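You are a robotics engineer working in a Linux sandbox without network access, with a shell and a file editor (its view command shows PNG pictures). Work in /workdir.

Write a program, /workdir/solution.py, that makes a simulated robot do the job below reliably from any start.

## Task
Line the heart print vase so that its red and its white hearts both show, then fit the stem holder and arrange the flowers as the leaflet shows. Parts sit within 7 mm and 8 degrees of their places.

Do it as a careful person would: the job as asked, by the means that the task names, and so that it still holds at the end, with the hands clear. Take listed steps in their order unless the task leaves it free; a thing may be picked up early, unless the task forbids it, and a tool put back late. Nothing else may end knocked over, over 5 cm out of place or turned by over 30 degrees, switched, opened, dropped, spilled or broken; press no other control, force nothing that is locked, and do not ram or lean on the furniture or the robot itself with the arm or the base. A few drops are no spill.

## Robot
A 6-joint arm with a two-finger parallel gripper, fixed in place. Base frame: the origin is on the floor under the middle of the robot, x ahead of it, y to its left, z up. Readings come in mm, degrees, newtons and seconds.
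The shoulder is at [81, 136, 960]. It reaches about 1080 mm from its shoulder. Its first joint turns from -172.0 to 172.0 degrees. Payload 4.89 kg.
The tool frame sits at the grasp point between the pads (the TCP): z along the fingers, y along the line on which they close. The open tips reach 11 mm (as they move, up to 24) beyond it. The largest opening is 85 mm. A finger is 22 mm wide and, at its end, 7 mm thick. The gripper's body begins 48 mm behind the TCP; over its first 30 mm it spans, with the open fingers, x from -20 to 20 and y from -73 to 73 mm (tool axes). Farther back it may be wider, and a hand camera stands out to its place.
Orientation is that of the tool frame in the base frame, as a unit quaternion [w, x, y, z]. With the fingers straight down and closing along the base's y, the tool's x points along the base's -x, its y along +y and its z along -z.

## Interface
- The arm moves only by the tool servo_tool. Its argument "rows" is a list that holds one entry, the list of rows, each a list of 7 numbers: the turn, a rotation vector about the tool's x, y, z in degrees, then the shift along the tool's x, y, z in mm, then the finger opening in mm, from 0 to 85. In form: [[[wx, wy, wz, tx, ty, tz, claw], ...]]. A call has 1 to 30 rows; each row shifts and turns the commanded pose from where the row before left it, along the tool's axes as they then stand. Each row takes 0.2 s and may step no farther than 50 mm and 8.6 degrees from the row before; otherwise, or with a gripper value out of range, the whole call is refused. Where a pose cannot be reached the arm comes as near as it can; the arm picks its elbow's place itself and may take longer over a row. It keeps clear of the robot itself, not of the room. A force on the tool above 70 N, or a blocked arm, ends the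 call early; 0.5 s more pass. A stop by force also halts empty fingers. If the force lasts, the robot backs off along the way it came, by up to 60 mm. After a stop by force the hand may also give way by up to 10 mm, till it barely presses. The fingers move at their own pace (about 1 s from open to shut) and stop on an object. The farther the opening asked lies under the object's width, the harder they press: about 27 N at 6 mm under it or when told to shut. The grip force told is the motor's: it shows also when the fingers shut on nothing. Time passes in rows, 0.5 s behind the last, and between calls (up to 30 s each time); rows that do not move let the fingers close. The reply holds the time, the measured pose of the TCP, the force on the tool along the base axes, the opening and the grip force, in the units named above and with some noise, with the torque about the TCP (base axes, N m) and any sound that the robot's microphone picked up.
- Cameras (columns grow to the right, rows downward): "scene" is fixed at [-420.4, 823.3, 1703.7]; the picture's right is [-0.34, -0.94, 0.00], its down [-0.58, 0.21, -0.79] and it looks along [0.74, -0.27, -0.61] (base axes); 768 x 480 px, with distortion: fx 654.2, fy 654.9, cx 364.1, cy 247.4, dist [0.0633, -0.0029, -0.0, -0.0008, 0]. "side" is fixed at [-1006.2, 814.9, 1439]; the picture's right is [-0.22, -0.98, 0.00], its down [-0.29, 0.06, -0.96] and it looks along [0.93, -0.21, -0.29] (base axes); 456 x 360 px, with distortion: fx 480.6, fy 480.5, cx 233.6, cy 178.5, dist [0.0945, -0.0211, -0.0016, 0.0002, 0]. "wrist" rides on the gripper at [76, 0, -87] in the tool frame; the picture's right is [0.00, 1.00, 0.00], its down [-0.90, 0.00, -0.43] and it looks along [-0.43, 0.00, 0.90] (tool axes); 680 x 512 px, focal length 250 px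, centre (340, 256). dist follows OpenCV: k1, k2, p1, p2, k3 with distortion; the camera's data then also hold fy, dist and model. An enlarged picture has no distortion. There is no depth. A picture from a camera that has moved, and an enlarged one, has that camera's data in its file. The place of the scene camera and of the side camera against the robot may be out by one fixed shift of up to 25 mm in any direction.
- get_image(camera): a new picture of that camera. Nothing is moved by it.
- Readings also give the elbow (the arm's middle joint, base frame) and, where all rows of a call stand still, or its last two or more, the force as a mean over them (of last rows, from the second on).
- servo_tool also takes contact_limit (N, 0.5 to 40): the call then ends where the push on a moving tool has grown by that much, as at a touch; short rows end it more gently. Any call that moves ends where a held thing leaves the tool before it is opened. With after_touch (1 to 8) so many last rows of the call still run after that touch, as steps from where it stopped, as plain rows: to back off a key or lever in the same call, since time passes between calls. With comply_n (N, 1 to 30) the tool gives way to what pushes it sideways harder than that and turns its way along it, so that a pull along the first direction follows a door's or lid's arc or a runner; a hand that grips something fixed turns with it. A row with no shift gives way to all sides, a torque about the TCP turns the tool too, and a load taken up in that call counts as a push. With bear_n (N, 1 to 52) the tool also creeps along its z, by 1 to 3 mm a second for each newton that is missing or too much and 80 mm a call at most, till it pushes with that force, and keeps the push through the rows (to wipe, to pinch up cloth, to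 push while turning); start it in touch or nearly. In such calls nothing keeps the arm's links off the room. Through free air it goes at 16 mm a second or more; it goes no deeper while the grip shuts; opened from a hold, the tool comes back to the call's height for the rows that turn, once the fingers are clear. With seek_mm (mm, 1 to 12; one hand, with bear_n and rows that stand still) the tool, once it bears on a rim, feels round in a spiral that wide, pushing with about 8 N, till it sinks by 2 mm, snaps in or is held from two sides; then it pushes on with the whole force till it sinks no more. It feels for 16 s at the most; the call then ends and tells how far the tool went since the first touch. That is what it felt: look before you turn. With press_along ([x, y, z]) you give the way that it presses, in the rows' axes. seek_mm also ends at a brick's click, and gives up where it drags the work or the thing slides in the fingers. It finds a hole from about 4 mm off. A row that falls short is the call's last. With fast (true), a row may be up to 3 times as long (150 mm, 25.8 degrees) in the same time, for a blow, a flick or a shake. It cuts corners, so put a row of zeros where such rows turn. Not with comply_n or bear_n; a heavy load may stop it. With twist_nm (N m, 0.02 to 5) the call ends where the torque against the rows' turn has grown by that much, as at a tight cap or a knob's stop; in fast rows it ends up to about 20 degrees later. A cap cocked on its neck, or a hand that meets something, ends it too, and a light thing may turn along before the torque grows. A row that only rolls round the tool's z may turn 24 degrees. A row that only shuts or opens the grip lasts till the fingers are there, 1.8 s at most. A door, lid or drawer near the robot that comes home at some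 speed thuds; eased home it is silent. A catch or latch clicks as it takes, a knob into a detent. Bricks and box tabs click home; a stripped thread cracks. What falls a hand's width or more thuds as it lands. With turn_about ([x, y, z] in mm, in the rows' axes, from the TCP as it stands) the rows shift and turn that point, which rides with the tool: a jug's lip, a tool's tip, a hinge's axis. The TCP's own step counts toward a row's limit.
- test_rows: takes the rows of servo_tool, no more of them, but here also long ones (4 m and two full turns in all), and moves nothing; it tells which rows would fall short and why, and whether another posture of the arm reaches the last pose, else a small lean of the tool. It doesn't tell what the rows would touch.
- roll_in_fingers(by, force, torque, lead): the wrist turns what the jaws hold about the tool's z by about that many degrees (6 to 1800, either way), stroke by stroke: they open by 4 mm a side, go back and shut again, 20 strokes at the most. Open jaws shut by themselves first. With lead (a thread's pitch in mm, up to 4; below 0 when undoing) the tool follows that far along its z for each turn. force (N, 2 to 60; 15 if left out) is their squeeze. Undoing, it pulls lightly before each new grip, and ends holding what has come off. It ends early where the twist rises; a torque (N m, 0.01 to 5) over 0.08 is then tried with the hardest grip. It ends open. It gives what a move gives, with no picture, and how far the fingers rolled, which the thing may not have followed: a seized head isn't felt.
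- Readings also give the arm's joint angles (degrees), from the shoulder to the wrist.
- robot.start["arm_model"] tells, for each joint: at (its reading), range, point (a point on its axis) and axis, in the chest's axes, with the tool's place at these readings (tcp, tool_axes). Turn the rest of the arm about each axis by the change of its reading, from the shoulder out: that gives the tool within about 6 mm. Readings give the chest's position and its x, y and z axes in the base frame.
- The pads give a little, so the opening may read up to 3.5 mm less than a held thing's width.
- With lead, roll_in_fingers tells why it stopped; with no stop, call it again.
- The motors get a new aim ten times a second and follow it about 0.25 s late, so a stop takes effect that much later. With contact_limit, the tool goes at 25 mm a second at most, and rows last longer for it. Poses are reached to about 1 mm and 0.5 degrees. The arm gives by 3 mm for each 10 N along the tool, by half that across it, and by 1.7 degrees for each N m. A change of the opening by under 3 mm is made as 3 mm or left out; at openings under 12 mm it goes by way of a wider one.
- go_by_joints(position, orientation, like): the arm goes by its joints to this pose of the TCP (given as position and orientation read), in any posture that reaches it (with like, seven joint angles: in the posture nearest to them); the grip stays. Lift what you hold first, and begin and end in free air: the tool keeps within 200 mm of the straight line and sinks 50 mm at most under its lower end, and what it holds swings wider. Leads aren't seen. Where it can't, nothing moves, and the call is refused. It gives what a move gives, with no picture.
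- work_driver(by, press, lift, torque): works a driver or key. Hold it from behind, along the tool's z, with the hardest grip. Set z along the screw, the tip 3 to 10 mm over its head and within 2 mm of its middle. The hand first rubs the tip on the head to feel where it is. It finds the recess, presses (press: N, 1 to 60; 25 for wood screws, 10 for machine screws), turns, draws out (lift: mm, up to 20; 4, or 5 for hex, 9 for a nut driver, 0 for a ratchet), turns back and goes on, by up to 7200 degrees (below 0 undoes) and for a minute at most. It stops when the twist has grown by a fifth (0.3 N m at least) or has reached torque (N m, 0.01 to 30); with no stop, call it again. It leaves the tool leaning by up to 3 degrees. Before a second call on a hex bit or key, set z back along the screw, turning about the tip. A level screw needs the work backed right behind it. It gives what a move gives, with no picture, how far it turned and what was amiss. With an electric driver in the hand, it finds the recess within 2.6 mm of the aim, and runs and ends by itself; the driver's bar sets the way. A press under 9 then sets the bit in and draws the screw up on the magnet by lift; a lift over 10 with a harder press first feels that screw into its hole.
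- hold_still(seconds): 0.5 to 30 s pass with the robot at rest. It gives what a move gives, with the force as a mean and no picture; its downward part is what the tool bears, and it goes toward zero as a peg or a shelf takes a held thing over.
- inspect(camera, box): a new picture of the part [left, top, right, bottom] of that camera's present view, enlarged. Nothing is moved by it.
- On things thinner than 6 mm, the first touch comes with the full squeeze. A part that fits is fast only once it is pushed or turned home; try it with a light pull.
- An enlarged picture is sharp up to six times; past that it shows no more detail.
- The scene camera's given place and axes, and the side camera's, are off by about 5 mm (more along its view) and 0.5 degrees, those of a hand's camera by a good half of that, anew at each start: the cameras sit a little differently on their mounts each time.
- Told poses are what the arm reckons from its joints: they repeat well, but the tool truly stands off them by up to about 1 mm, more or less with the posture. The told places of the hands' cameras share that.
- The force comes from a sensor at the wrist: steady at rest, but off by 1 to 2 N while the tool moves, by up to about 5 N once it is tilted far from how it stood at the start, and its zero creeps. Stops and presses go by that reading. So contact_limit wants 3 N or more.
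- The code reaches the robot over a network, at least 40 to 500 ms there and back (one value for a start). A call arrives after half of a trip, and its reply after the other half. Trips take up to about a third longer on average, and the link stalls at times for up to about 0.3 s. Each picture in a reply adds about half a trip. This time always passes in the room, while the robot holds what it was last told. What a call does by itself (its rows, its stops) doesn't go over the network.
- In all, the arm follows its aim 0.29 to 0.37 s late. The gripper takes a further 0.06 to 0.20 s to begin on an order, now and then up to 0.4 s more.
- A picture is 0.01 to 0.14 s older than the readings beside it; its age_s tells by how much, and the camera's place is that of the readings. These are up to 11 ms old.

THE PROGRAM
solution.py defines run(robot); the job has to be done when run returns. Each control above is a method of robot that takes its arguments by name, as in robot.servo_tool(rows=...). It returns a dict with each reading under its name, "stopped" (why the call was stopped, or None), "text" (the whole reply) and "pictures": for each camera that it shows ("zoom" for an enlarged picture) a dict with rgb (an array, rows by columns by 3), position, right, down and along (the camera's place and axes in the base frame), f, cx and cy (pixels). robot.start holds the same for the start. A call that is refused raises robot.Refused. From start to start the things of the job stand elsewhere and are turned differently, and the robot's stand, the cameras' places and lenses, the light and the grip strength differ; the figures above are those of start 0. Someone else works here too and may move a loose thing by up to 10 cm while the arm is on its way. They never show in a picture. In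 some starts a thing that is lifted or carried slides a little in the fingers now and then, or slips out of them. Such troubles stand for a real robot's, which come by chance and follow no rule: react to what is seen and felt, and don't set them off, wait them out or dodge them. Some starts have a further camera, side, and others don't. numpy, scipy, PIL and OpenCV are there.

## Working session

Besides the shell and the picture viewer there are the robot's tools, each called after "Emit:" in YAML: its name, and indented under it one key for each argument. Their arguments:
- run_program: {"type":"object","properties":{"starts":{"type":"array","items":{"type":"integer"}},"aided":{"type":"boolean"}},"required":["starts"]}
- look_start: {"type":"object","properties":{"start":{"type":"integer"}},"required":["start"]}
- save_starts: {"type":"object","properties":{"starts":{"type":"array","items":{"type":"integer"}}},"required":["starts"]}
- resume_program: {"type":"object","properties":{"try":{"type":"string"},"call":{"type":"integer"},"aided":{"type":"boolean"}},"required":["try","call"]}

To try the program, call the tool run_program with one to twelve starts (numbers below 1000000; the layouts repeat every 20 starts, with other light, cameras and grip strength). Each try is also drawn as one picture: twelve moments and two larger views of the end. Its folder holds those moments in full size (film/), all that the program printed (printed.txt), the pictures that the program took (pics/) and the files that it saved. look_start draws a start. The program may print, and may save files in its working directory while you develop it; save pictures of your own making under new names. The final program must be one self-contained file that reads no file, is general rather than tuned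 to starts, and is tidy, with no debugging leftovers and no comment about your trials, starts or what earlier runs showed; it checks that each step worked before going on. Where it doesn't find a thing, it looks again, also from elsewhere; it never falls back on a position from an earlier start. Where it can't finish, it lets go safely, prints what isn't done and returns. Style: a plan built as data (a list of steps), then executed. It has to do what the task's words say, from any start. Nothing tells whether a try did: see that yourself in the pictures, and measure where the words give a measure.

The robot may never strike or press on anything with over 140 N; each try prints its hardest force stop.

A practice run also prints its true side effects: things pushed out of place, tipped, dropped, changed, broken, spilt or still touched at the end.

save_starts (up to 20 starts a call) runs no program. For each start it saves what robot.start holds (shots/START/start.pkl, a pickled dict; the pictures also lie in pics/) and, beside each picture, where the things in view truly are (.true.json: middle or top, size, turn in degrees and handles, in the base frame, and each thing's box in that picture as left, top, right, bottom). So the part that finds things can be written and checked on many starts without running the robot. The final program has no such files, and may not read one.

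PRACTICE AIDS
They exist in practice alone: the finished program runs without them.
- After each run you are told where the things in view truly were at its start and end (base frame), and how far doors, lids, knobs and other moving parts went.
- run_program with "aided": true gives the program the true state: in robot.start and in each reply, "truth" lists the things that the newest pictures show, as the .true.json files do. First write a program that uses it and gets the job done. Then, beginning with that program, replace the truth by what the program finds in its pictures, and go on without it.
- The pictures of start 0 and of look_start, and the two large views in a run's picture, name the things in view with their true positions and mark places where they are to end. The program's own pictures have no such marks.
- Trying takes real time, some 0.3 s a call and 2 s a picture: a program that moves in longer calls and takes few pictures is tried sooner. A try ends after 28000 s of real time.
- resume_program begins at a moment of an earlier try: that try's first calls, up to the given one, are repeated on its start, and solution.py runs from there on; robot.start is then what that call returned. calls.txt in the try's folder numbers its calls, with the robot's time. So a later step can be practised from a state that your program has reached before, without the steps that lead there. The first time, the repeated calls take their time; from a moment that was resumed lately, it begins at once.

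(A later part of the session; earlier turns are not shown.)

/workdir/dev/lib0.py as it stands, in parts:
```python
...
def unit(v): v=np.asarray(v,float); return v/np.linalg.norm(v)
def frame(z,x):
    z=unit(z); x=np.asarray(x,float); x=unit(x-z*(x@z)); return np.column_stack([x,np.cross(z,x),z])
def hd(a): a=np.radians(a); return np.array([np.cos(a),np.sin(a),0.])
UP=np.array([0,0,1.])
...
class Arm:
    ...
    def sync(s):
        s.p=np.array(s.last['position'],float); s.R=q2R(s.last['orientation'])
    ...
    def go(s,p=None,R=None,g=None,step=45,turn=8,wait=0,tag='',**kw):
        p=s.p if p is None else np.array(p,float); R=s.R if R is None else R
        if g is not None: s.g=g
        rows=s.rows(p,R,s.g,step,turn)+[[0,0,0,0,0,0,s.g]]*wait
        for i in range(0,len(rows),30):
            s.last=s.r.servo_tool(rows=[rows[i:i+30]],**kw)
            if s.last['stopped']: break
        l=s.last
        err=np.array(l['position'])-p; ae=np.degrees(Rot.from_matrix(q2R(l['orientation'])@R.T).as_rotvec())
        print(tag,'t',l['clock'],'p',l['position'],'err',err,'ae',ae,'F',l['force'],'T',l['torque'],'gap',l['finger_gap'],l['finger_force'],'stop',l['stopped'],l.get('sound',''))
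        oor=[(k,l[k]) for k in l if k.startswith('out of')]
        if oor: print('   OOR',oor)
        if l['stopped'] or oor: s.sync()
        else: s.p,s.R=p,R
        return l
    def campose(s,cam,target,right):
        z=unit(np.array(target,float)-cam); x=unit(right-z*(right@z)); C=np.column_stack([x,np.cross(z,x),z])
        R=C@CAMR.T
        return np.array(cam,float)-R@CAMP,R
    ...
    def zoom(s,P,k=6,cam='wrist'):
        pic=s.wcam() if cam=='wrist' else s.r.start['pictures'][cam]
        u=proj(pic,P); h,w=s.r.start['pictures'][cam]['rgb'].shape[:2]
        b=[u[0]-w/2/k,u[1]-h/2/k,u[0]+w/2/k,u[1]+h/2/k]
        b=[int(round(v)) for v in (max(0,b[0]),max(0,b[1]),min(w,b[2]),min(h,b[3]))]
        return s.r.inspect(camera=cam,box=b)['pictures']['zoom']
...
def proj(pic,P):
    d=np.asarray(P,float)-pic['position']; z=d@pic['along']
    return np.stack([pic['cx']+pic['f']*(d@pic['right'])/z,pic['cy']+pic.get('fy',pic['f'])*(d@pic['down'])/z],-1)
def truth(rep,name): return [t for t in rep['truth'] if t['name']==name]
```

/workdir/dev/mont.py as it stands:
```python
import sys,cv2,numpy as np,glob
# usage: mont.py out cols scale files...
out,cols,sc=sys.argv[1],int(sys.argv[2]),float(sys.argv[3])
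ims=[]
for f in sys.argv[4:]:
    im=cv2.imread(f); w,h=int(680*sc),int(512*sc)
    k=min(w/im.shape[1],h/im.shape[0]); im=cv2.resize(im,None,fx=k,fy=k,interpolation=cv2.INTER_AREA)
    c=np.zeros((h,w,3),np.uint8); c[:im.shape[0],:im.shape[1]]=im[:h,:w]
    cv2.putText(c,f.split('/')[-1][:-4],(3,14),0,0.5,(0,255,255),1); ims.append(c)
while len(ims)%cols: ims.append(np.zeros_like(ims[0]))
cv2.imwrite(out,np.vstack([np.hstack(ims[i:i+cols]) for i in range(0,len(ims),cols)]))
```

View /workdir/v/a.png

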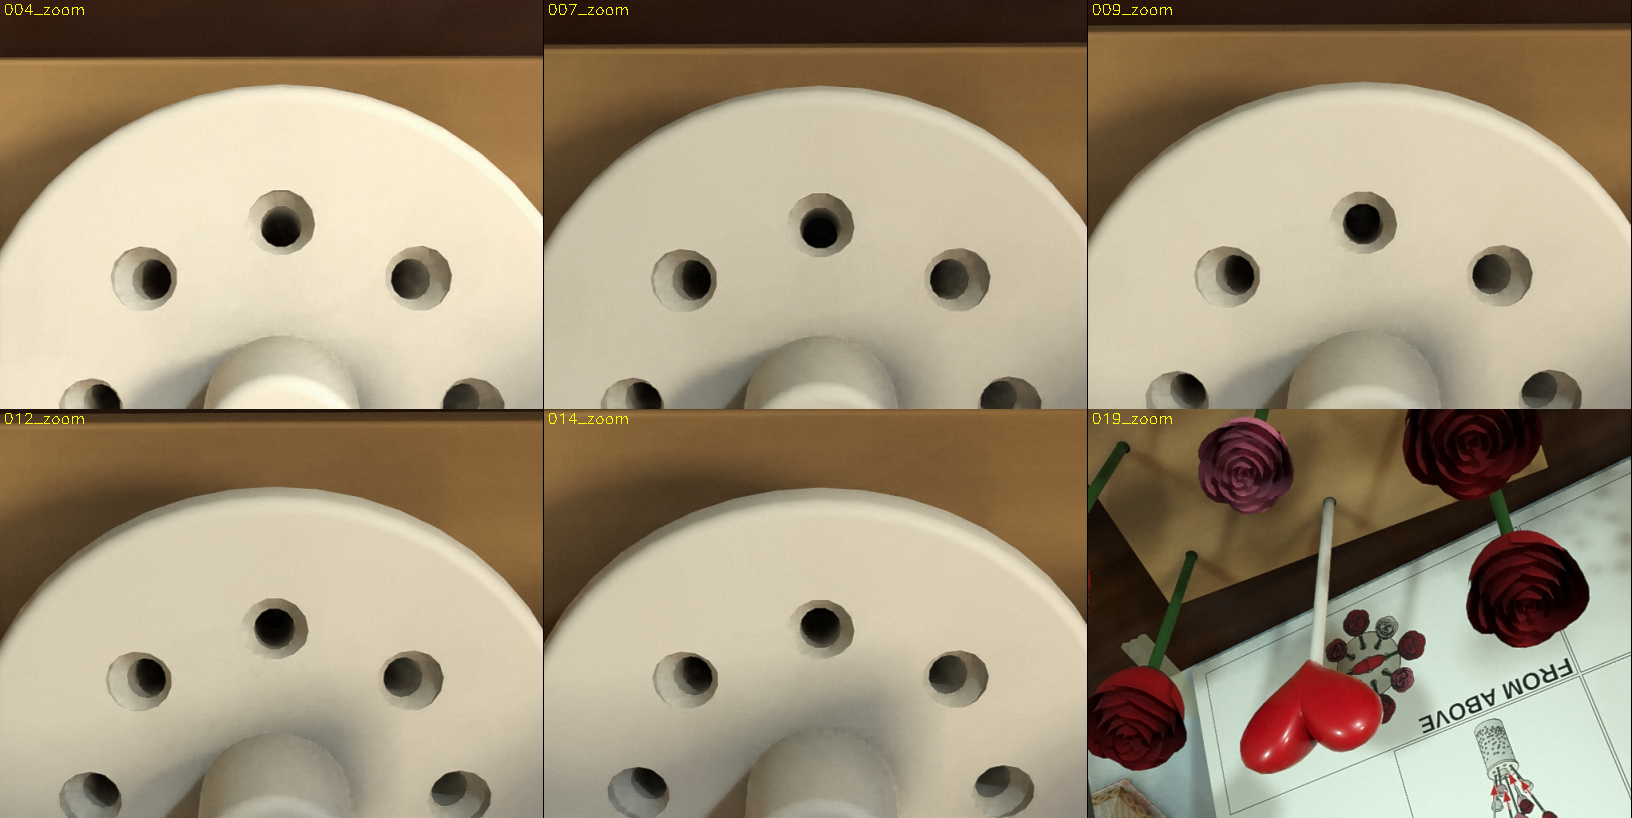

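View /workdir/v/b.png

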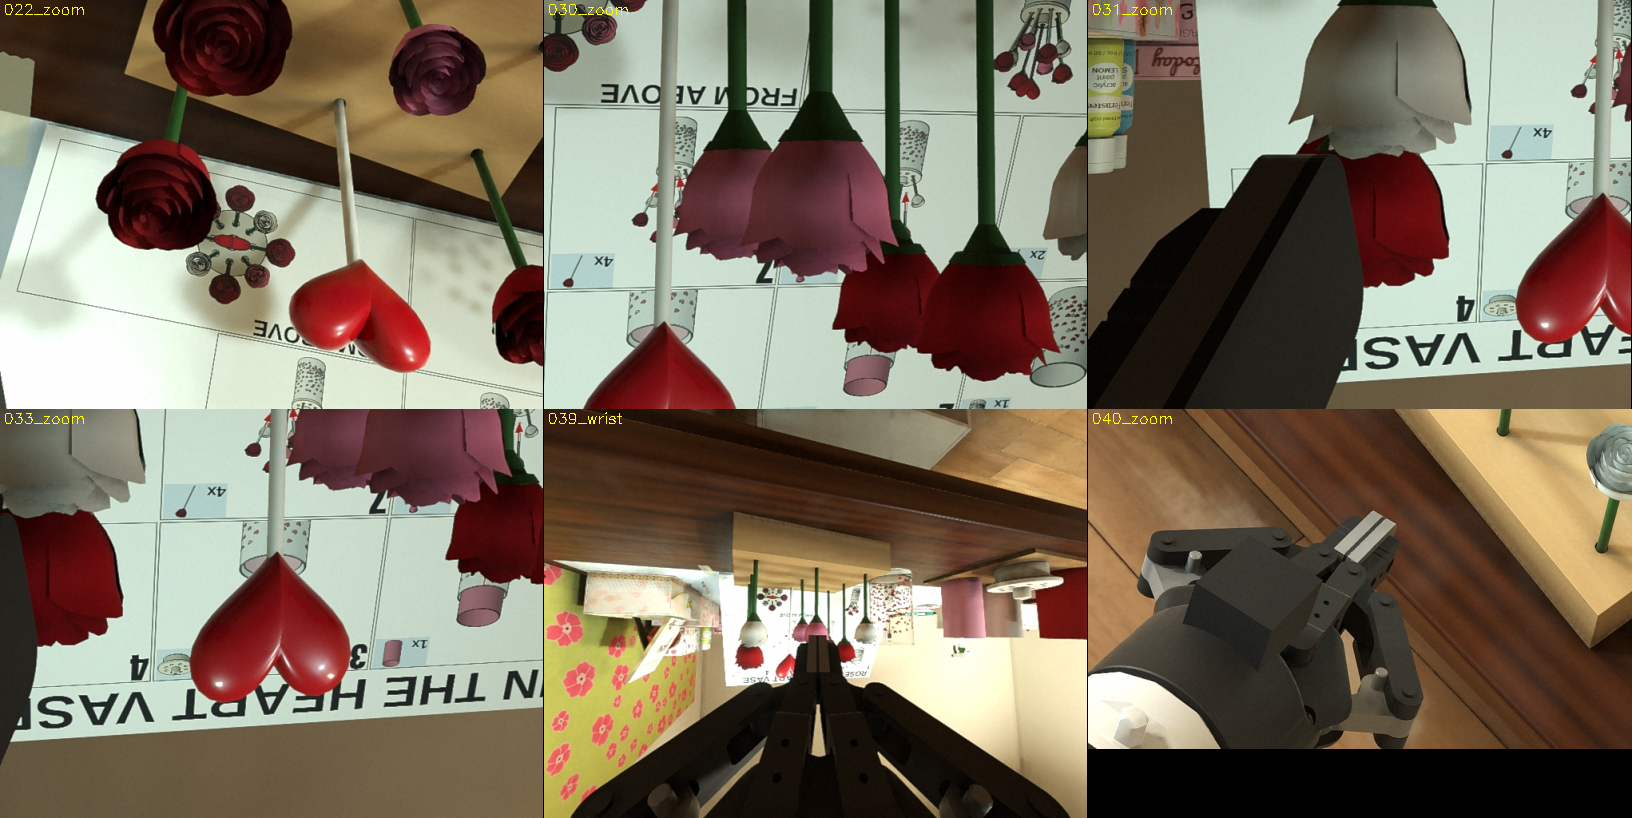

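```bash
cd /workdir; cat > dev/e1.py <<'E'
def run(robot):
    a=Arm(robot)
    S=robot.start['pictures']['scene']
    def view(P,d,dist,k,fr):
        cam=P+dist*(UP*np.cos(np.radians(d))+fr*np.sin(np.radians(d)))
        p,R=a.campose(cam,P,np.cross(fr,UP)); a.go(p,R); a.zoom(P,k)
    L=np.array([768,588,806.])
    view(L,35,400,6,hd(-125))
    view(L,22,300,6,hd(-125))
    view(L,22,300,6,hd(-170))
    view(L,40,300,6,hd(-140))
    view(L,35,400,6,hd(-125))
    # gripper outline from the scene camera
    P=np.array([560,450,1080.])
    v=unit(P-S['position'])
    z=unit(np.cross(np.cross(v,-UP),v))
    z=unit(np.cross(v,np.array([1.,0,0])))
    z=z*np.sign(-z[2])
    print(v,z)
    for x in (-v,np.cross(z,v)*np.sign(-np.cross(z,v)[0])):
        R=frame(z,x); a.go(P,R,g=40,wait=3); a.zoom(P-z*70,1.3,'scene')
    a.go(P,frame(z,-v),g=4,wait=4); a.zoom(P-z*70,1.3,'scene')
    a.go(P,frame(z,-v),g=85,wait=4); a.zoom(P-z*70,1.3,'scene')
E
cat dev/lib0.py dev/e1.py > solution.py
```

```text
(no output)
```

Emit:
run_program:
  starts: [8]

```text
start 8: the program ran to its end; ended at 30 s after 18 calls; force stops 0; side effects: none; picture: runs/006_start8/film.png
truly, at the start (base frame, mm): heart print vase middle [554.0, 676.0, 833.0], turned 59.0 degrees; pink card liner middle [421.0, 787.0, 831.0], turned -48.0 degrees; stem holder middle [343.0, 716.0, 796.0], turned -48.0 degrees; heart pick middle [705.0, 533.0, 864.0], turned -52.0 degrees; red rose middle [657.0, 592.0, 847.0], turned -52.0 degrees; white rosebud middle [560.0, 515.0, 831.0], turned -52.0 degrees; red rose middle [750.0, 475.0, 847.0], turned -52.0 degrees; pink rosebud middle [606.0, 456.0, 830.0], turned -52.0 degrees; red rose middle [609.0, 555.0, 848.0], turned -52.0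 degrees; white rosebud middle [653.0, 398.0, 830.0], turned -52.0 degrees; red rose middle [700.0, 436.0, 848.0], turned -52.0 degrees; pink rosebud middle [654.0, 495.0, 831.0], turned -52.0 degrees; red card liner middle [258.0, 806.0, 831.0], turned -48.0 degrees
truly, at the end (base frame, mm): heart print vase middle [554.0, 676.0, 833.0], turned 59.0 degrees; pink card liner middle [421.0, 787.0, 831.0], turned -48.0 degrees; stem holder middle [343.0, 716.0, 796.0], turned -48.0 degrees; heart pick middle [705.0, 533.0, 864.0], turned -52.0 degrees; red rose middle [657.0, 592.0, 847.0], turned -52.0 degrees; white rosebud middle [560.0, 515.0, 831.0], turned -52.0 degrees; red rose middle [750.0, 475.0, 847.0], turned -52.0 degrees; pink rosebud middle [606.0, 456.0, 830.0], turned -52.0 degrees; red rose middle [609.0, 555.0, 848.0], turned -52.0 degrees; white rosebud middle [653.0, 398.0, 830.0], turned -52.0 degrees; red rose middle [700.0, 436.0, 848.0], turned -52.0 degrees; pink rosebud middle [654.0, 495.0, 831.0], turned -52.0 degrees; stem block middle [655.0, 495.0, 780.0], turned -52.0 degrees; leaflet middle [771.0, 700.0, 893.0], turned -45.0 degrees
truly, parts that move: butterfly box flap turns from 0 (shut) to 95 (open) degrees: -0 at the start, -0 to -0 on the way, -0 at the end
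 t 2.7 p [688.2, 472.7, 1060.1] err [ 0.64 -0.42 -0.14] ae [-0.19  0.36  0.36] F [0.2, 0.0, -0.4] T [0.0, 0.02, 0.01] gap 85.2 0.0 stop None 
 t 5.0 p [736.4, 543.9, 999.5] err [-7.51 -9.7   6.95] ae [ 1.55 -1.11  0.03] F [-0.4, -0.1, 0.0] T [0.0, -0.06, 0.02] gap 85.2 0.1 stop None 
   OOR [('out of reach, approached as far as the arm can', 'row 3 (row 3: joint 3 at its end (1 is at the shoulder); short by 14.0 mm and 2.0 degrees)')]
 t 7.1 p [733.2, 548.8, 997.7] err [  6.56 -31.91   5.15] ae [ 0.93 -1.64 37.69] F [0.4, -0.7, -0.3] T [0.11, 0.06, 0.0] gap 85.2 0.0 stop None 
   OOR [('out of reach, approached as far as the arm can', 'row 2 (row 2: joint 3 at its end (1 is at the shoulder); short by 7.0 mm and 8.0 degrees)')]
 t 9.6 p [693.2, 525.0, 970.8] err [-0.04 -0.27  0.35] ae [-0.21  0.03 -0.19] F [0.3, 0.4, 0.1] T [-0.05, 0.03, 0.01] gap 85.2 0.0 stop None 
 t 12.0 p [687.6, 473.0, 1061.1] err [ 0.04 -0.12  0.86] ae [-0.12  0.02 -0.02] F [0.3, 0.3, -0.4] T [-0.03, 0.03, 0.02] gap 85.2 0.0 stop None 
[ 0.01  0.61 -0.79] [ 0.   -0.79 -0.61]
 t 16.1 p [560.1, 450.8, 1080.7] err [0.1 0.8 0.7] ae [ 0.02 -0.09 -0.16] F [-1.5, -1.4, -0.3] T [0.12, -0.1, 0.1] gap 40.4 0.0 stop None 
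 t 20.8 p [559.7, 450.7, 1080.6] err [-0.3  0.7  0.6] ae [-0.1  -0.19 -0.21] F [-1.8, -1.4, 0.0] T [0.15, -0.13, 0.14] gap 40.4 0.0 stop None 
 t 25.7 p [560.0, 450.9, 1080.7] err [0.  0.9 0.7] ae [-0.27 -0.02 -0.19] F [-2.2, -1.4, -0.6] T [0.08, -0.16, 0.18] gap 4.4 0.0 stop None 
 t 29.4 p [560.0, 450.9, 1080.7] err [0.  0.9 0.7] ae [-0.23 -0.05 -0.27] F [-2.3, -1.5, -0.5] T [0.09, -0.17, 0.19] gap 84.8 0.1 stop None
```

```bash
cd /workdir; ls runs/006_start8/pics/*.png | tail -n +4 > /tmp/l; cat > dev/t2.py <<'E'
import sys,json; sys.path.insert(0,'dev')
from lib0 import *
def load(f):
    d=json.load(open(f[:-4]+'.json')); d={k:(np.array(v) if isinstance(v,list) else v) for k,v in d.items()}; d['rgb']=cv2.imread(f)[:,:,::-1]; return d
fs=open('/tmp/l').read().split()
def warp(pic,O,ex,ey,xs,ys):
    X,Y=np.meshgrid(xs,ys); u=proj(pic,O+X[...,None]*ex+Y[...,None]*ey).astype(np.float32)
    return cv2.remap(np.ascontiguousarray(pic['rgb'][:,:,::-1]),u[...,0]-.5,u[...,1]-.5,cv2.INTER_CUBIC)
out=[]
for f in (fs[0],fs[1],fs[3]):
    up=hd(45)*np.cos(np.radians(50))+UP*np.sin(np.radians(50))
    out.append(warp(load(f),np.array([768,588,806.]),hd(-45),-up,np.arange(-50,50,.2),np.arange(-50,50,.2)))
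cv2.imwrite('v/a.png',np.hstack(out))
out=[]
for f,ax in zip(fs[5:9],(1,0,1,1)):
    pic=load(f); P=np.array([560,450,1080.]); v=unit(P-pic['position']); z=np.array([0,-.79,-.61]); e=np.cross(z,v); e*=np.sign(-e[0])
    im=warp(pic,P,e,z,np.arange(-130,130,.5),np.arange(-220,40,.5)); im=(255*(im/255.)**.55).astype(np.uint8)
    for k in range(-120,130,20):
        cv2.line(im,((k+130)*2,0),((k+130)*2,520),(0,255,255) if k==0 else (0,120,0),1); cv2.putText(im,str(k),((k+130)*2-10,515),0,.35,(0,255,255))
    for k in range(-220,40,20):
        cv2.line(im,(0,(k+220)*2),(520,(k+220)*2),(0,255,255) if k==0 else (0,120,0),1); cv2.putText(im,str(k),(0,(k+220)*2),0,.35,(0,255,255))
    out.append(im)
cv2.imwrite('v/b.png',np.vstack([np.hstack(out[:2]),np.hstack(out[2:])]))
E
python3 dev/t2.py
```

```text
(no output)
```

View /workdir/v/a.png

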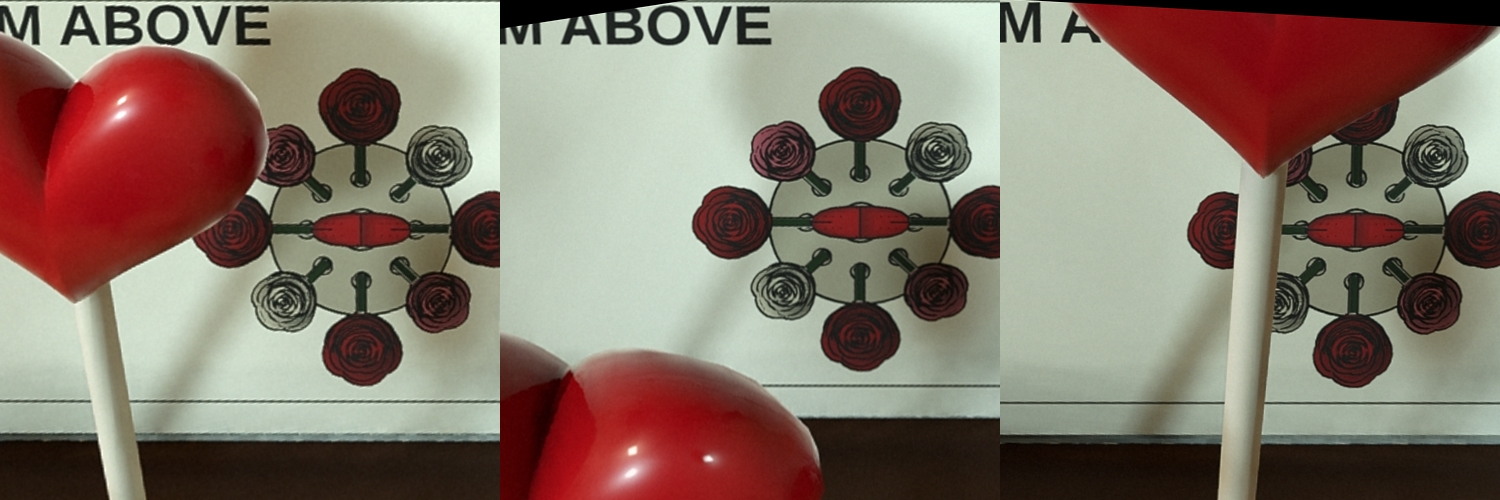

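View /workdir/v/b.png

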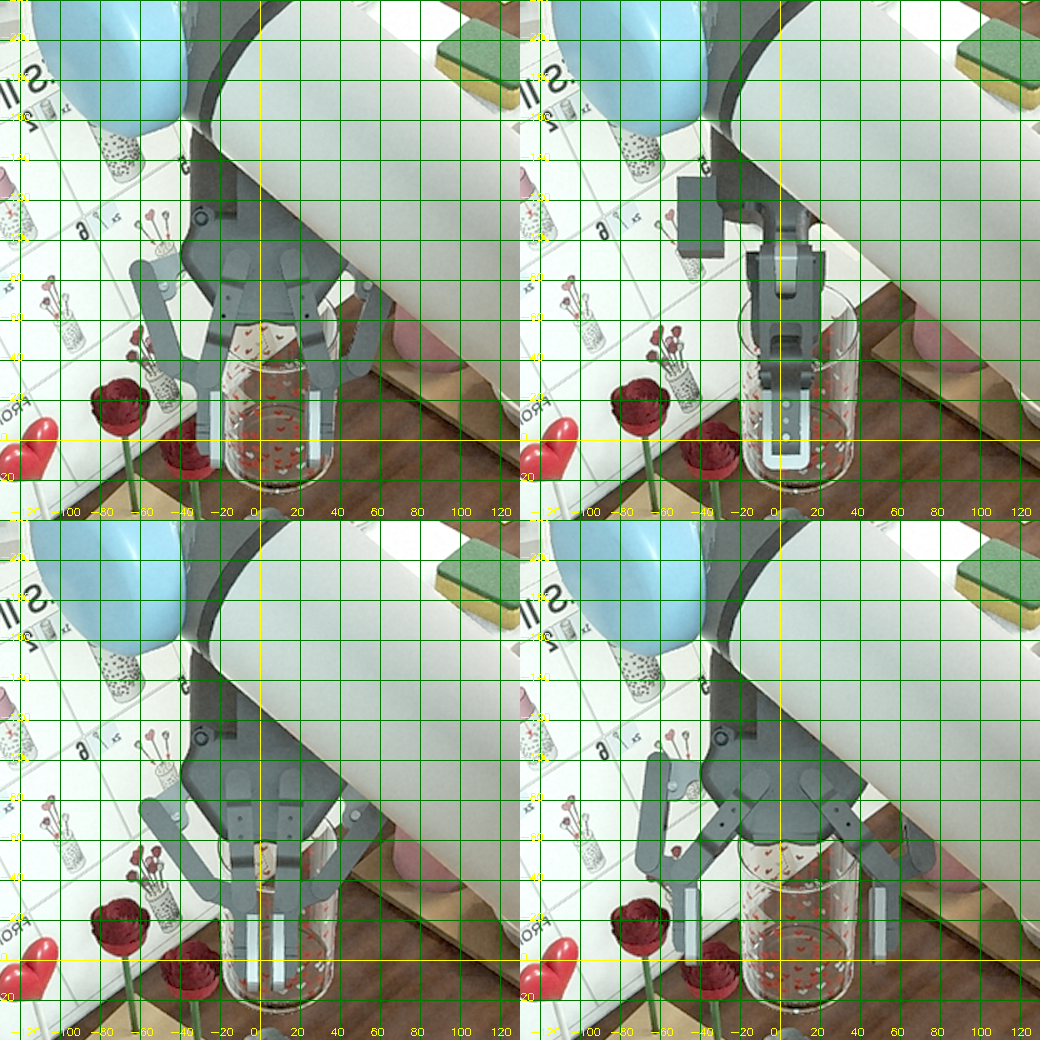

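```bash
cd /workdir; cat > dev/e2.py <<'E'
def tilted(az,th):
    z=hd(az)*np.sin(np.radians(th))-UP*np.cos(np.radians(th)); return frame(z,-hd(az))
def show(a,*names):
    l=a.r.get_image(camera='scene')
    for t in l['truth']:
        if t['name'] in names: print('   ',t['name'],t['centre'],'yaw',t['yaw'],'tilt',t['tilt'],t['foot_top_z'])
def run(robot):
    a=Arm(robot); T=robot.start
    C=lambda n: np.array(truth(T,n)[0]['centre'])
    V=C('heart print vase'); V[2]=905; L=C('pink card liner'); L[2]=895; H=C('stem holder'); H[2]=824
    R=tilted(55,25); z=R[:,2]
    G=L-UP*14-z*15
    a.go(G+UP*120-hd(55)*40,R,85); a.go(G+UP*40); a.pic(); a.go(G,step=20)
    a.go(g=72,wait=3,tag='grip72'); a.zoom(L-UP*60,2)
    a.go(G+UP*20,step=10); a.go(G+UP*150-hd(55)*40); show(a,'pink card liner')
    a.zoom(a.p-UP*70,2)
    R2=tilted(50,25); G=V+UP*(127-14)-R2[:,2]*15
    a.go(G+UP*12,R2); a.zoom(V,2.5); a.zoom(V,5,'scene'); show(a,'pink card liner')
    a.go(G-UP*15,contact_limit=4,tag='in1'); a.go(G-UP*105,contact_limit=4,tag='in2');  a.zoom(V,5,'scene')
    a.go(g=85,wait=3,tag='open'); a.go(a.p+UP*60); show(a,'pink card liner','heart print vase')
    # holder
    R=tilted(42,25); z=R[:,2]
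    G=H-UP*12-z*23
    a.go(G+UP*140,R,40); a.go(G+UP*30); a.go(G,step=15); a.go(g=14,wait=4,tag='grip'); a.zoom(H,2)
    a.go(G+UP*20,step=10); a.go(G+UP*170); show(a,'stem holder')
    R2=tilted(45,25); G=V+UP*(56-12)-R2[:,2]*23
    a.go(G+UP*12,R2); a.zoom(V,2.5); a.zoom(V,5,'scene'); show(a,'stem holder')
    a.go(G-UP*32,contact_limit=5,tag='in1'); a.zoom(V,5,'scene')
    a.go(g=40,wait=3); a.go(a.p+UP*60); show(a,'stem holder','pink card liner','heart print vase'); a.zoom(V,3)
    # heart
    K=C('heart pick'); K[2]=965; yaw=truth(T,'heart pick')[0]['yaw']
    R=tilted(yaw+90,25); z=R[:,2]; G=K-UP*15-z*10
    a.go(a.p+UP*60); a.go(G+UP*80,R,70); a.go(G,step=20); a.go(g=44,wait=4,tag='grip'); a.zoom(K-UP*90,1.8)
    a.go(G+UP*50,step=10); show(a,'heart pick'); a.go(G+UP*190-hd(45)*30)
    R2=tilted(45,25); G=V+UP*(28+201-15)-R2[:,2]*10
    a.go(G+UP*5,R2); show(a,'heart pick'); a.zoom(V+UP*28,6); a.zoom(V+UP*28,6,'scene')
    a.go(G-UP*60,contact_limit=3,tag='in'); show(a,'heart pick'); a.go(g=70,wait=3); a.go(a.p+UP*50-hd(45)*20); show(a,'heart pick','stem holder')
E
cat dev/lib0.py dev/e2.py > solution.py
```

```text
(no output)
```

Emit:
run_program:
  starts: [8]
  aided: true

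```text
start 8: the program ran to its end; ended at 83 s after 55 calls; force stops 0; side effects: none; picture: runs/007_start8/film.png
truly, at the start (base frame, mm): heart print vase middle [554.0, 676.0, 833.0], turned 59.0 degrees; pink card liner middle [421.0, 787.0, 831.0], turned -48.0 degrees; stem holder middle [343.0, 716.0, 796.0], turned -48.0 degrees; heart pick middle [705.0, 533.0, 864.0], turned -52.0 degrees; red rose middle [657.0, 592.0, 847.0], turned -52.0 degrees; white rosebud middle [560.0, 515.0, 831.0], turned -52.0 degrees; red rose middle [750.0, 475.0, 847.0], turned -52.0 degrees; pink rosebud middle [606.0, 456.0, 830.0], turned -52.0 degrees; red rose middle [609.0, 555.0, 848.0], turned -52.0 degrees; white rosebud middle [653.0, 398.0, 830.0], turned -52.0 degrees; red rose middle [700.0, 436.0, 848.0], turned -52.0 degrees; pink rosebud middle [654.0, 495.0, 831.0], turned -52.0 degrees; red card liner middle [258.0, 806.0, 831.0], turned -48.0 degrees
truly, at the end (base frame, mm): heart print vase middle [554.0, 676.0, 833.0], turned 59.0 degrees; pink card liner middle [555.0, 676.0, 835.0], turned -51.0 degrees; stem holder middle [554.0, 677.0, 903.0], turned -44.0 degrees; heart pick middle [694.0, 615.0, 766.0], turned -128.0 degrees; red rose middle [657.0, 592.0, 847.0], turned -52.0 degrees; white rosebud middle [560.0, 515.0, 831.0], turned -52.0 degrees; red rose middle [750.0, 475.0, 847.0], turned -52.0 degrees; pink rosebud middle [606.0, 457.0, 830.0], turned -52.0 degrees; red rose middle [609.0, 555.0, 848.0], turned -52.0 degrees; white rosebud middle [652.0, 398.0, 830.0], turned -52.0 degrees; red rose middle [700.0, 436.0, 848.0], turned -52.0 degrees; pink rosebud middle [654.0, 495.0, 831.0],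 turned -52.0 degrees; leaflet middle [771.0, 700.0, 893.0], turned -45.0 degrees; stem block middle [655.0, 495.0, 780.0], turned -52.0 degrees; white card liner middle [338.0, 879.0, 831.0], turned -48.0 degrees
truly, parts that move: butterfly box flap turns from 0 (shut) to 95 (open) degrees: -0 at the start, -0 to -0 on the way, -0 at the end
s was asked; the commanded pose now lies on the row's line, as far along as the tool got 
 t 53.0 p [546.7, 669.0, 960.4] err [ 1.2 -0.9  0.3] ae [ 0.16 -0.08  0.06] F [0.5, 0.2, 0.1] T [-0.03, 0.05, 0.05] gap 40.4 0.1 stop None 
 t 54.5 p [546.9, 668.8, 1020.7] err [ 1.4 -1.1  0.6] ae [ 0.02  0.01 -0.1 ] F [1.0, 0.3, -0.2] T [-0.05, 0.1, 0.05] gap 40.4 0.0 stop None 
    heart print vase [554.0, 676.0, 833.0] yaw 59.0 tilt 0 [760.0, 905.0]
    pink card liner [554.0, 676.0, 836.0] yaw -52.0 tilt 1 [772.0, 900.0]
    stem holder [556.0, 676.0, 915.0] yaw -45.0 tilt 15 [871.0, 959.0]
 t 57.2 p [546.9, 668.3, 1080.6] err [ 1.4 -1.6  0.5] ae [ 0.16 -0.08  0.06] F [0.7, 0.6, -0.2] T [-0.08, 0.08, 0.04] gap 40.4 0.1 stop None 
 t 59.4 p [703.2, 528.7, 1038.9] err [ 1.53 -1.7  -0.16] ae [ 0.1   0.37 -0.17] F [0.5, 0.6, 0.3] T [-0.09, 0.06, 0.02] gap 70.4 0.1 stop None 
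 t 61.3 p [702.5, 528.7, 959.2] err [ 0.83 -1.7   0.14] ae [ 0.01  0.22 -0.1 ] F [0.5, 0.0, 0.2] T [0.0, 0.08, 0.06] gap 70.4 0.0 stop None 
grip t 63.7 p [702.4, 528.6, 959.3] err [ 0.73 -1.8   0.24] ae [ 0.03  0.23 -0.2 ] F [0.8, 0.3, 0.5] T [-0.05, 0.11, 0.06] gap 49.6 18.9 stop None 
 t 66.4 p [702.4, 528.6, 1009.0] err [ 0.73 -1.8  -0.06] ae [ 0.1   0.37 -0.17] F [0.3, 0.2, -0.2] T [-0.03, 0.02, 0.03] gap 49.6 18.8 stop None 
    heart pick [705.0, 533.0, 913.0] yaw -52.0 tilt 1 [812.0, 1014.0]
 t 68.9 p [681.0, 507.0, 1149.7] err [ 0.54 -2.18  0.64] ae [ 0.1   0.37 -0.17] F [0.6, 0.3, -0.2] T [-0.04, 0.06, 0.03] gap 49.6 18.5 stop None 
 t 71.8 p [552.0, 671.3, 1133.5] err [ 0.99 -1.71  0.44] ae [0.01 0.   0.04] F [0.9, 0.0, 0.2] T [0.01, 0.1, 0.07] gap 49.6 18.7 stop None 
    heart pick [553.0, 674.0, 1038.0] yaw -44.0 tilt 2 [937.0, 1139.0]
in t 76.3 p [552.7, 670.8, 1108.2] err [ 1.69 -2.21 40.14] ae [0.01 0.   0.04] F [1.2, 0.3, 1.4] T [0.0, 0.12, 0.07] gap 49.6 18.4 stop stopped in row 2: the force on the tool changed by as much as was asked; the commanded pose now lies on the row's line, as far along as the tool got 
    heart pick [551.0, 671.0, 1013.0] yaw -44.0 tilt 5 [912.0, 1114.0]
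 t 80.1 p [551.7, 671.8, 1108.2] err [-1.  1.  0.] ae [0. 0. 0.] F [1.2, 0.4, 0.4] T [-0.05, 0.15, 0.07] gap 70.0 0.1 stop None 
 t 81.5 p [537.7, 657.5, 1158.1] err [-0.86  0.84 -0.1 ] ae [0. 0. 0.] F [0.6, 0.4, 0.0] T [-0.05, 0.07, 0.04] gap 70.0 0.1 stop None 
    stem holder [554.0, 677.0, 903.0] yaw -44.0 tilt 0 [875.0, 931.0]
    heart pick [694.0, 615.0, 766.0] yaw -128.0 tilt 88 [751.0, 781.0]
```

```bash
cd /workdir; head -28 runs/007_start8/printed.txt | cut -c1-230; ls runs/007_start8/pics/*zoom.png > /tmp/l; wc -l /tmp/l; python3 dev/mont.py v/a.png 4 0.6 $(sed -n '2,13p' /tmp/l)
```

```text
 t 2.5 p [394.5, 748.9, 1015.2] err [ 0.08 -0.14  0.61] ae [-0.1   0.2   0.04] F [0.4, 0.5, -0.1] T [-0.06, 0.04, 0.04] gap 85.2 0.0 stop None 
 t 4.1 p [417.5, 782.0, 934.4] err [ 0.14  0.19 -0.19] ae [ 0.07  0.16 -0.05] F [1.1, 0.8, -0.4] T [-0.1, 0.12, 0.07] gap 85.2 0.0 stop None 
 t 6.2 p [417.5, 781.8, 894.2] err [ 0.14 -0.01 -0.39] ae [ 0.07  0.16 -0.05] F [1.0, 0.5, 0.1] T [-0.08, 0.12, 0.07] gap 85.2 0.0 stop None 
grip72 t 8.5 p [417.5, 781.8, 894.7] err [ 0.14 -0.01  0.11] ae [ 0.07  0.16 -0.05] F [1.0, 0.6, 0.7] T [-0.06, 0.11, 0.06] gap 72.8 1.4 stop None 
 t 10.6 p [417.3, 781.8, 914.3] err [-0.06 -0.01 -0.29] ae [ 0.07  0.16 -0.05] F [0.6, 0.4, -0.7] T [-0.03, 0.06, 0.02] gap 72.8 1.7 stop None 
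 t 12.4 p [394.4, 749.0, 1044.8] err [-0.02 -0.04  0.21] ae [ 0.07  0.16 -0.05] F [0.9, 0.6, -0.5] T [-0.06, 0.1, 0.04] gap 72.8 1.3 stop None 
    pink card liner [398.0, 755.0, 981.0] yaw -47.0 tilt 0 [918.0, 1045.0]
 t 15.8 p [550.0, 671.2, 1043.9] err [0.07 0.06 0.31] ae [ 0.21 -0.   -0.04] F [0.9, 0.2, -0.5] T [-0.01, 0.09, 0.06] gap 72.8 1.8 stop None 
    pink card liner [554.0, 676.0, 981.0] yaw -53.0 tilt 0 [917.0, 1044.0]
in1 t 19.9 p [549.9, 671.4, 1016.4] err [-0.03  0.26 -0.19] ae [ 0.2  -0.25 -0.09] F [0.8, 0.4, -0.1] T [-0.05, 0.1, 0.07] gap 72.8 1.5 stop None 
in2 t 24.5 p [550.1, 670.5, 926.5] err [ 0.17 -0.64 -0.09] ae [ 0.2  -0.25 -0.09] F [0.7, 0.7, 0.3] T [-0.12, 0.1, 0.04] gap 72.8 1.5 stop None 
open t 27.4 p [550.1, 670.6, 926.7] err [ 0.17 -0.54  0.11] ae [ 0.2  -0.25 -0.09] F [1.2, 1.1, 0.3] T [-0.15, 0.16, 0.06] gap 85.2 0.1 stop None 
 t 28.8 p [550.1, 671.0, 987.0] err [ 0.17 -0.14  0.41] ae [ 0.15 -0.15 -0.08] F [0.6, 1.1, 0.3] T [-0.16, 0.07, 0.01] gap 85.2 0.0 stop None 
    heart print vase [554.0, 676.0, 833.0] yaw 59.0 tilt 0 [760.0, 905.0]
    pink card liner [555.0, 675.0, 835.0] yaw -52.0 tilt 0 [772.0, 899.0]
 t 31.6 p [335.4, 709.4, 972.8] err [-0.38 -0.1  -0.05] ae [ 0.23 -0.4  -0.1 ] F [1.2, 0.1, -0.1] T [-0.01, 0.14, 0.07] gap 40.4 0.1 stop None 
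 t 33.3 p [335.8, 709.4, 863.2] err [ 0.02 -0.1   0.35] ae [ 0.02 -0.24  0.  ] F [0.9, 0.3, 0.1] T [-0.05, 0.09, 0.05] gap 40.4 0.1 stop None 
 t 34.7 p [335.9, 709.6, 832.6] err [ 0.12  0.1  -0.25] ae [-0.02 -0.13  0.01] F [0.7, 0.4, 0.5] T [-0.07, 0.09, 0.05] gap 40.4 0.1 stop None 
grip t 37.5 p [335.9, 709.6, 832.9] err [0.12 0.1  0.05] ae [-0.02 -0.13  0.01] F [0.3, 0.2, 0.3] T [-0.04, 0.04, 0.04] gap 21.6 32.1 stop None 
 t 39.7 p [335.7, 709.5, 853.4] err [-0.08  0.    0.55] ae [-0.02 -0.13  0.01] F [0.9, 0.1, -1.0] T [0.0, 0.09, 0.04] gap 21.6 31.5 stop None 
 t 41.6 p [335.7, 709.2, 1003.2] err [-0.08 -0.3   0.35] ae [-0.07 -0.   -0.02] F [0.5, 0.2, -0.9] T [-0.03, 0.05, 0.02] gap 21.6 31.8 stop None 
    stem holder [343.0, 716.0, 966.0] yaw -48.0 tilt 0 [938.0, 994.0]
 t 45.1 p [545.8, 669.6, 981.9] err [-1.33  0.47  0.05] ae [ 0.11 -0.23  0.07] F [0.4, 0.0, -1.0] T [0.01, 0.03, 0.06] gap 21.6 31.9 stop None 
    stem holder [552.0, 676.0, 945.0] yaw -45.0 tilt 0 [917.0, 973.0]
in1 t 49.3 p [545.5, 669.9, 960.1] err [-1.63  0.77 22.25] ae [-0.05 -0.15  0.01] F [0.6, 0.6, -0.4] T [-0.11, 0.07, 0.02] gap 21.6 32.0 stop stopped in row 1: the force on the tool changed by as much as was asked; the commanded p
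 t 53.0 p [546.7, 669.0, 960.4] err [ 1.2 -0.9  0.3] ae [ 0.16 -0.08  0.06] F [0.5, 0.2, 0.1] T [-0.03, 0.05, 0.05] gap 40.4 0.1 stop None 
 t 54.5 p [546.9, 668.8, 1020.7] err [ 1.4 -1.1  0.6] ae [ 0.02  0.01 -0.1 ] F [1.0, 0.3, -0.2] T [-0.05, 0.1, 0.05] gap 40.4 0.0 stop None 
    heart print vase [554.0, 676.0, 833.0] yaw 59.0 tilt 0 [760.0, 905.0]
13 /tmp/l
```

View /workdir/v/a.png

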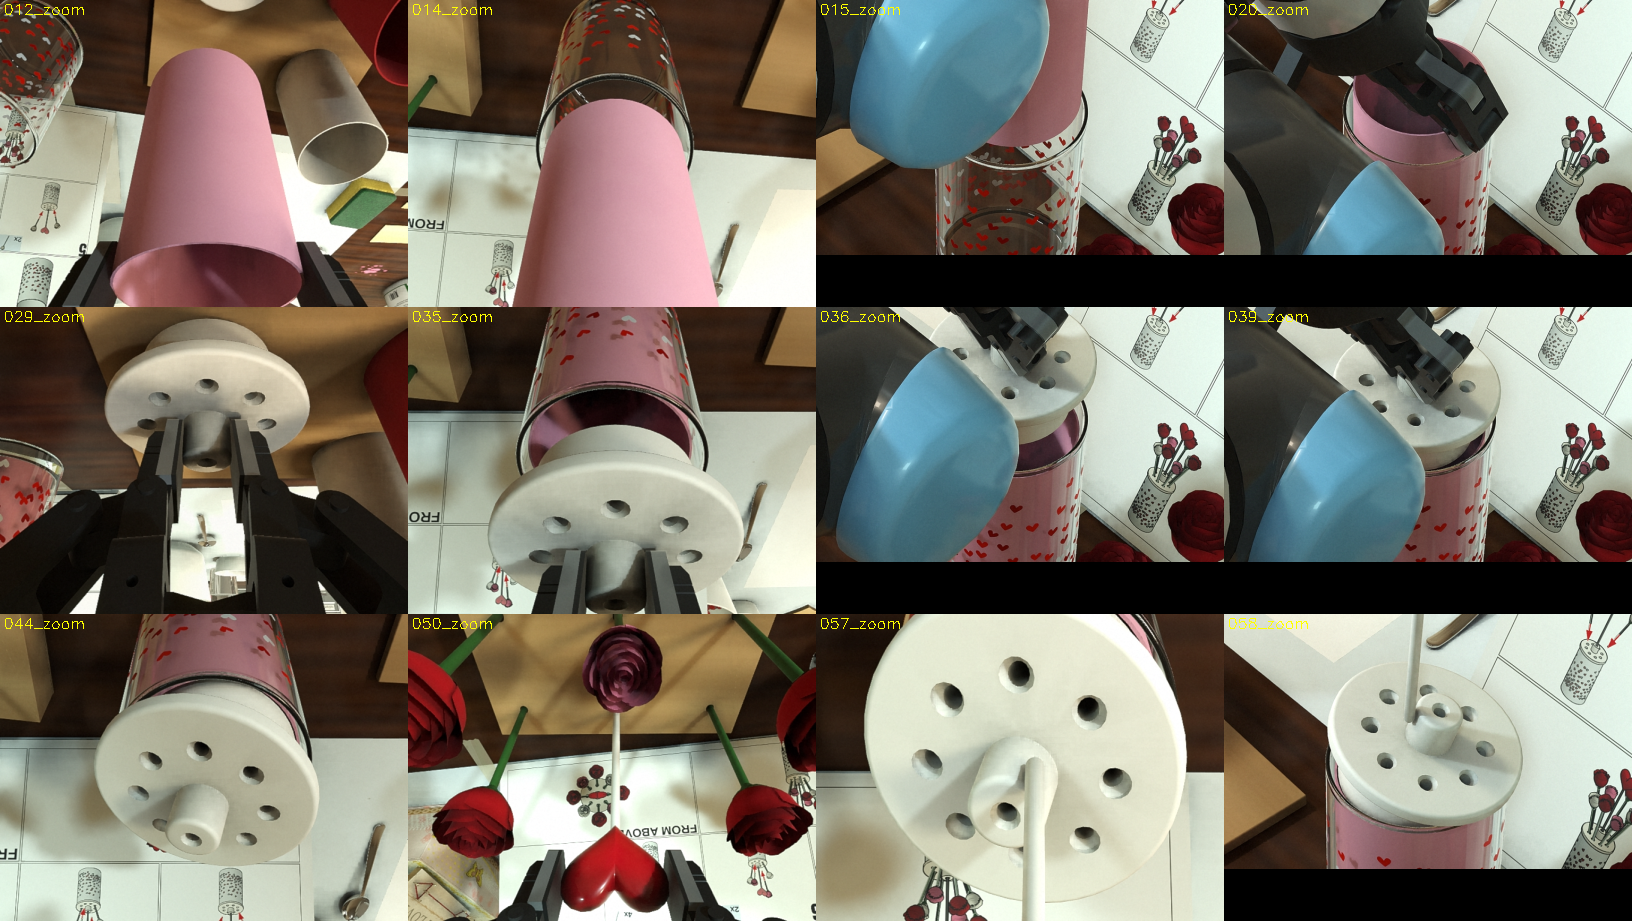

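```bash
cd /workdir; python3 - <<'E'
s=open('dev/lib0.py').read()
s=s.replace("        p=s.p if p is None else np.array(p,float); R=s.R if R is None else R\n","        p=s.p if p is None else np.array(p,float); R=s.R if R is None else R\n        s.sync()\n")
s=s.replace("'stop',l['stopped'],l.get('sound',''))","'stop',(l['stopped'] or '')[:50],l.get('sound',''))")
s=s.replace("'p',l['position'],'err'","'err'")
open('dev/lib0.py','w').write(s)
E
cat > dev/e2.py <<'E'
def tilted(az,th):
    z=hd(az)*np.sin(np.radians(th))-UP*np.cos(np.radians(th)); return frame(z,-hd(az))
def show(a,*names,near=None):
    l=a.r.get_image(camera='scene')
    for t in l['truth']:
        if t['name'] in names and (near is None or np.linalg.norm(np.array(t['centre'][:2])-near[:2])<70): print('   ',t['name'],t['centre'],'yaw',t['yaw'],'tilt',t['tilt'],t['foot_top_z'])
def run(robot):
    a=Arm(robot); T=robot.start
    V=np.array([554,676,905.])
    R2=tilted(45,25); G=V+UP*(56-12)-R2[:,2]*23
    a.go(G+UP*5,R2); a.go(); a.go(); show(a,'stem holder')
    a.go(G-UP*33,contact_limit=5,tag='in1'); show(a,'stem holder')
    a.go(g=40,wait=3); a.go(a.p+UP*60); show(a,'stem holder','pink card liner','heart print vase'); a.zoom(V,3)
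    K=np.array([705,533,965.]); yaw=-52
    R=tilted(yaw+90,25); z=R[:,2]; G=K-UP*15-z*10
    a.go(a.p+UP*60); a.go(G+UP*80,R,70); a.go(G,step=20); a.go(); a.go(g=44,wait=4,tag='grip')
    a.go(G+UP*50,step=10); a.go(G+UP*190-hd(45)*30)
    R2=tilted(45,25); G=V+UP*(26+201-15)-R2[:,2]*10
    a.go(G+UP*5,R2); a.go(); show(a,'heart pick'); a.zoom(V+UP*28,6); a.zoom(V+UP*28,6,'scene')
    a.go(G-UP*60,contact_limit=3,tag='in'); show(a,'heart pick'); a.go(g=70,wait=3); a.go(a.p+UP*50-hd(45)*20); show(a,'heart pick','stem holder')
    for name,K,ln,hole in (('white rosebud',np.array([560,515,898.]),135,180),('red rose',np.array([609,555,932.]),169,225)):
        R=tilted(45,25); z=R[:,2]; G=K-UP*12-z*12
        a.go(np.r_[G[:2],1150]-hd(45)*40,R,55); a.go(G+UP*50); a.go(G,step=20); a.go(); a.zoom(K-UP*50,2); a.go(g=10,wait=4,tag='grip'); a.zoom(K-UP*50,2)
        a.go(G+UP*50,step=10); show(a,name,near=K); a.zoom(a.p-UP*70,2); a.go(G+UP*200-hd(45)*40)
        ax=UP*np.cos(np.radians(18))+hd(hole)*np.sin(np.radians(18))
        Q=Rot.from_rotvec(np.cross(UP,hd(hole))*np.radians(18)).as_matrix()
        M=V+UP*6+hd(hole)*26
        R2=Q@R; G2=M+Q@(G-K+UP*ln)
        a.go(G2+ax*5,R2); a.go(); a.zoom(M,6); a.zoom(M,6,'scene'); show(a,name,near=V)
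        a.go(G2-ax*40,contact_limit=3,tag='in'); show(a,name,near=V); a.go(g=50,wait=3); a.go(a.p+ax*50); show(a,name,near=V)
    a.zoom(V+UP*60,3,'scene')
E
cat dev/lib0.py dev/e2.py > solution.py; grep -n . runs/007_start8/calls.txt | sed -n 26,34p
```

```text
26:26 39.7 s servo_tool
27:27 41.6 s servo_tool
28:28 42.0 s get_image
29:29 45.1 s servo_tool
30:30 45.5 s inspect
31:31 46.1 s inspect
32:32 46.8 s get_image
33:33 49.3 s servo_tool
34:34 49.7 s inspect
```

Emit:
resume_program:
  try: "007_start8"
  call: 28
  aided: true

```text
start 8: the program crashed; ended at 57 s after 9 calls; force stops 0; side effects: none; picture: runs/008_start8/film.png
truly, at the start (base frame, mm): heart print vase middle [554.0, 676.0, 833.0], turned 59.0 degrees; pink card liner middle [421.0, 787.0, 831.0], turned -48.0 degrees; stem holder middle [343.0, 716.0, 796.0], turned -48.0 degrees; heart pick middle [705.0, 533.0, 864.0], turned -52.0 degrees; red rose middle [657.0, 592.0, 847.0], turned -52.0 degrees; white rosebud middle [560.0, 515.0, 831.0], turned -52.0 degrees; red rose middle [750.0, 475.0, 847.0], turned -52.0 degrees; pink rosebud middle [606.0, 456.0, 830.0], turned -52.0 degrees; red rose middle [609.0, 555.0, 848.0], turned -52.0 degrees; white rosebud middle [653.0, 398.0, 830.0], turned -52.0 degrees; red rose middle [700.0, 436.0, 848.0], turned -52.0 degrees; pink rosebud middle [654.0, 495.0, 831.0], turned -52.0 degrees; red card liner middle [258.0, 806.0, 831.0], turned -48.0 degrees
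truly, at the end (base frame, mm): heart print vase middle [554.0, 676.0, 833.0], turned 59.0 degrees; pink card liner middle [555.0, 675.0, 835.0], turned -52.0 degrees; stem holder middle [369.0, 695.0, 796.0], turned -53.0 degrees; heart pick middle [705.0, 533.0, 864.0], turned -52.0 degrees; red rose middle [657.0, 592.0, 847.0], turned -52.0 degrees; white rosebud middle [560.0, 515.0, 831.0], turned -52.0 degrees; red rose middle [750.0, 475.0, 847.0], turned -52.0 degrees; pink rosebud middle [606.0, 456.0, 830.0], turned -52.0 degrees; red rose middle [609.0, 555.0, 848.0], turned -52.0 degrees; white rosebud middle [653.0, 398.0, 830.0], turned -52.0 degrees; red rose middle [700.0, 436.0, 848.0], turned -52.0 degrees; pink rosebud middle [654.0, 495.0, 831.0], turned -52.0 degrees; leaflet middle [771.0, 700.0, 893.0], turned -45.0 degrees; stem block middle [655.0, 495.0, 780.0], turned -52.0 degrees; liner board middle [340.0, 797.0, 764.0], turned -48.0 degrees; white card liner middle [338.0, 879.0, 831.0], turned -48.0 degrees
 t 45.1 err [-0.73  0.37 -0.85] ae [-0.08  0.11 -0.32] F [0.5, 0.3, 0.1] T [-0.06, 0.05, 0.06] gap 21.2 0.0 stop  
 t 47.2 err [ 0.27 -0.63  0.25] ae [-0.2   0.15  0.14] F [0.3, 0.3, -0.2] T [-0.01, 0.02, 0.03] gap 21.2 0.0 stop  
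 t 48.4 err [0.07 0.37 0.25] ae [ 0.33 -0.26  0.21] F [0.8, 0.7, 0.3] T [-0.1, 0.1, 0.04] gap 21.2 0.0 stop  
    stem holder [369.0, 695.0, 796.0] yaw -53.0 tilt 0 [768.0, 824.0]
in1 t 51.6 err [-0.03 -0.83 -0.65] ae [0.17 0.19 0.1 ] F [0.9, 0.6, 0.6] T [-0.12, 0.12, 0.05] gap 21.2 0.0 stop  
    stem holder [369.0, 695.0, 796.0] yaw -53.0 tilt 0 [768.0, 824.0]
 t 54.1 err [-0.03  0.47  0.95] ae [-0.31  0.11  0.12] F [0.7, 0.5, 0.0] T [-0.04, 0.09, 0.05] gap 40.4 0.1 stop  
 t 55.8 err [-0.53  0.47 -0.75] ae [-0.05 -0.24 -0.37] F [0.4, 0.4, -0.4] T [-0.01, 0.04, 0.04] gap 40.4 0.1 stop  
    heart print vase [554.0, 676.0, 833.0] yaw 59.0 tilt 0 [760.0, 905.0]
    pink card liner [555.0, 675.0, 835.0] yaw -52.0 tilt 0 [772.0, 899.0]
    stem holder [369.0, 695.0, 796.0] yaw -53.0 tilt 0 [768.0, 824.0]
Traceback (most recent call last):
  File "solution.py", line 71, in run
    a.go(g=40,wait=3); a.go(a.p+UP*60); show(a,'stem holder','pink card liner','heart print vase'); a.zoom(V,3)
                                                                                                    ~~~~~~^^^^^
  File "solution.py", line 48, in zoom
    pic=s.wcam() if cam=='wrist' else s.r.start['pictures'][cam]
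        ~~~~~~^^
  File "solution.py", line 46, in wcam
    return dict(position=s.p+s.R@CAMP,right=C[:,0],down=C[:,1],along=C[:,2],f=s.r.start['pictures']['wrist']['f'],cx=340,cy=256)
                                                                              ~~~~~~~~~~~~~~~~~~~~~^^^^^^^^^
KeyError: 'wrist'
```

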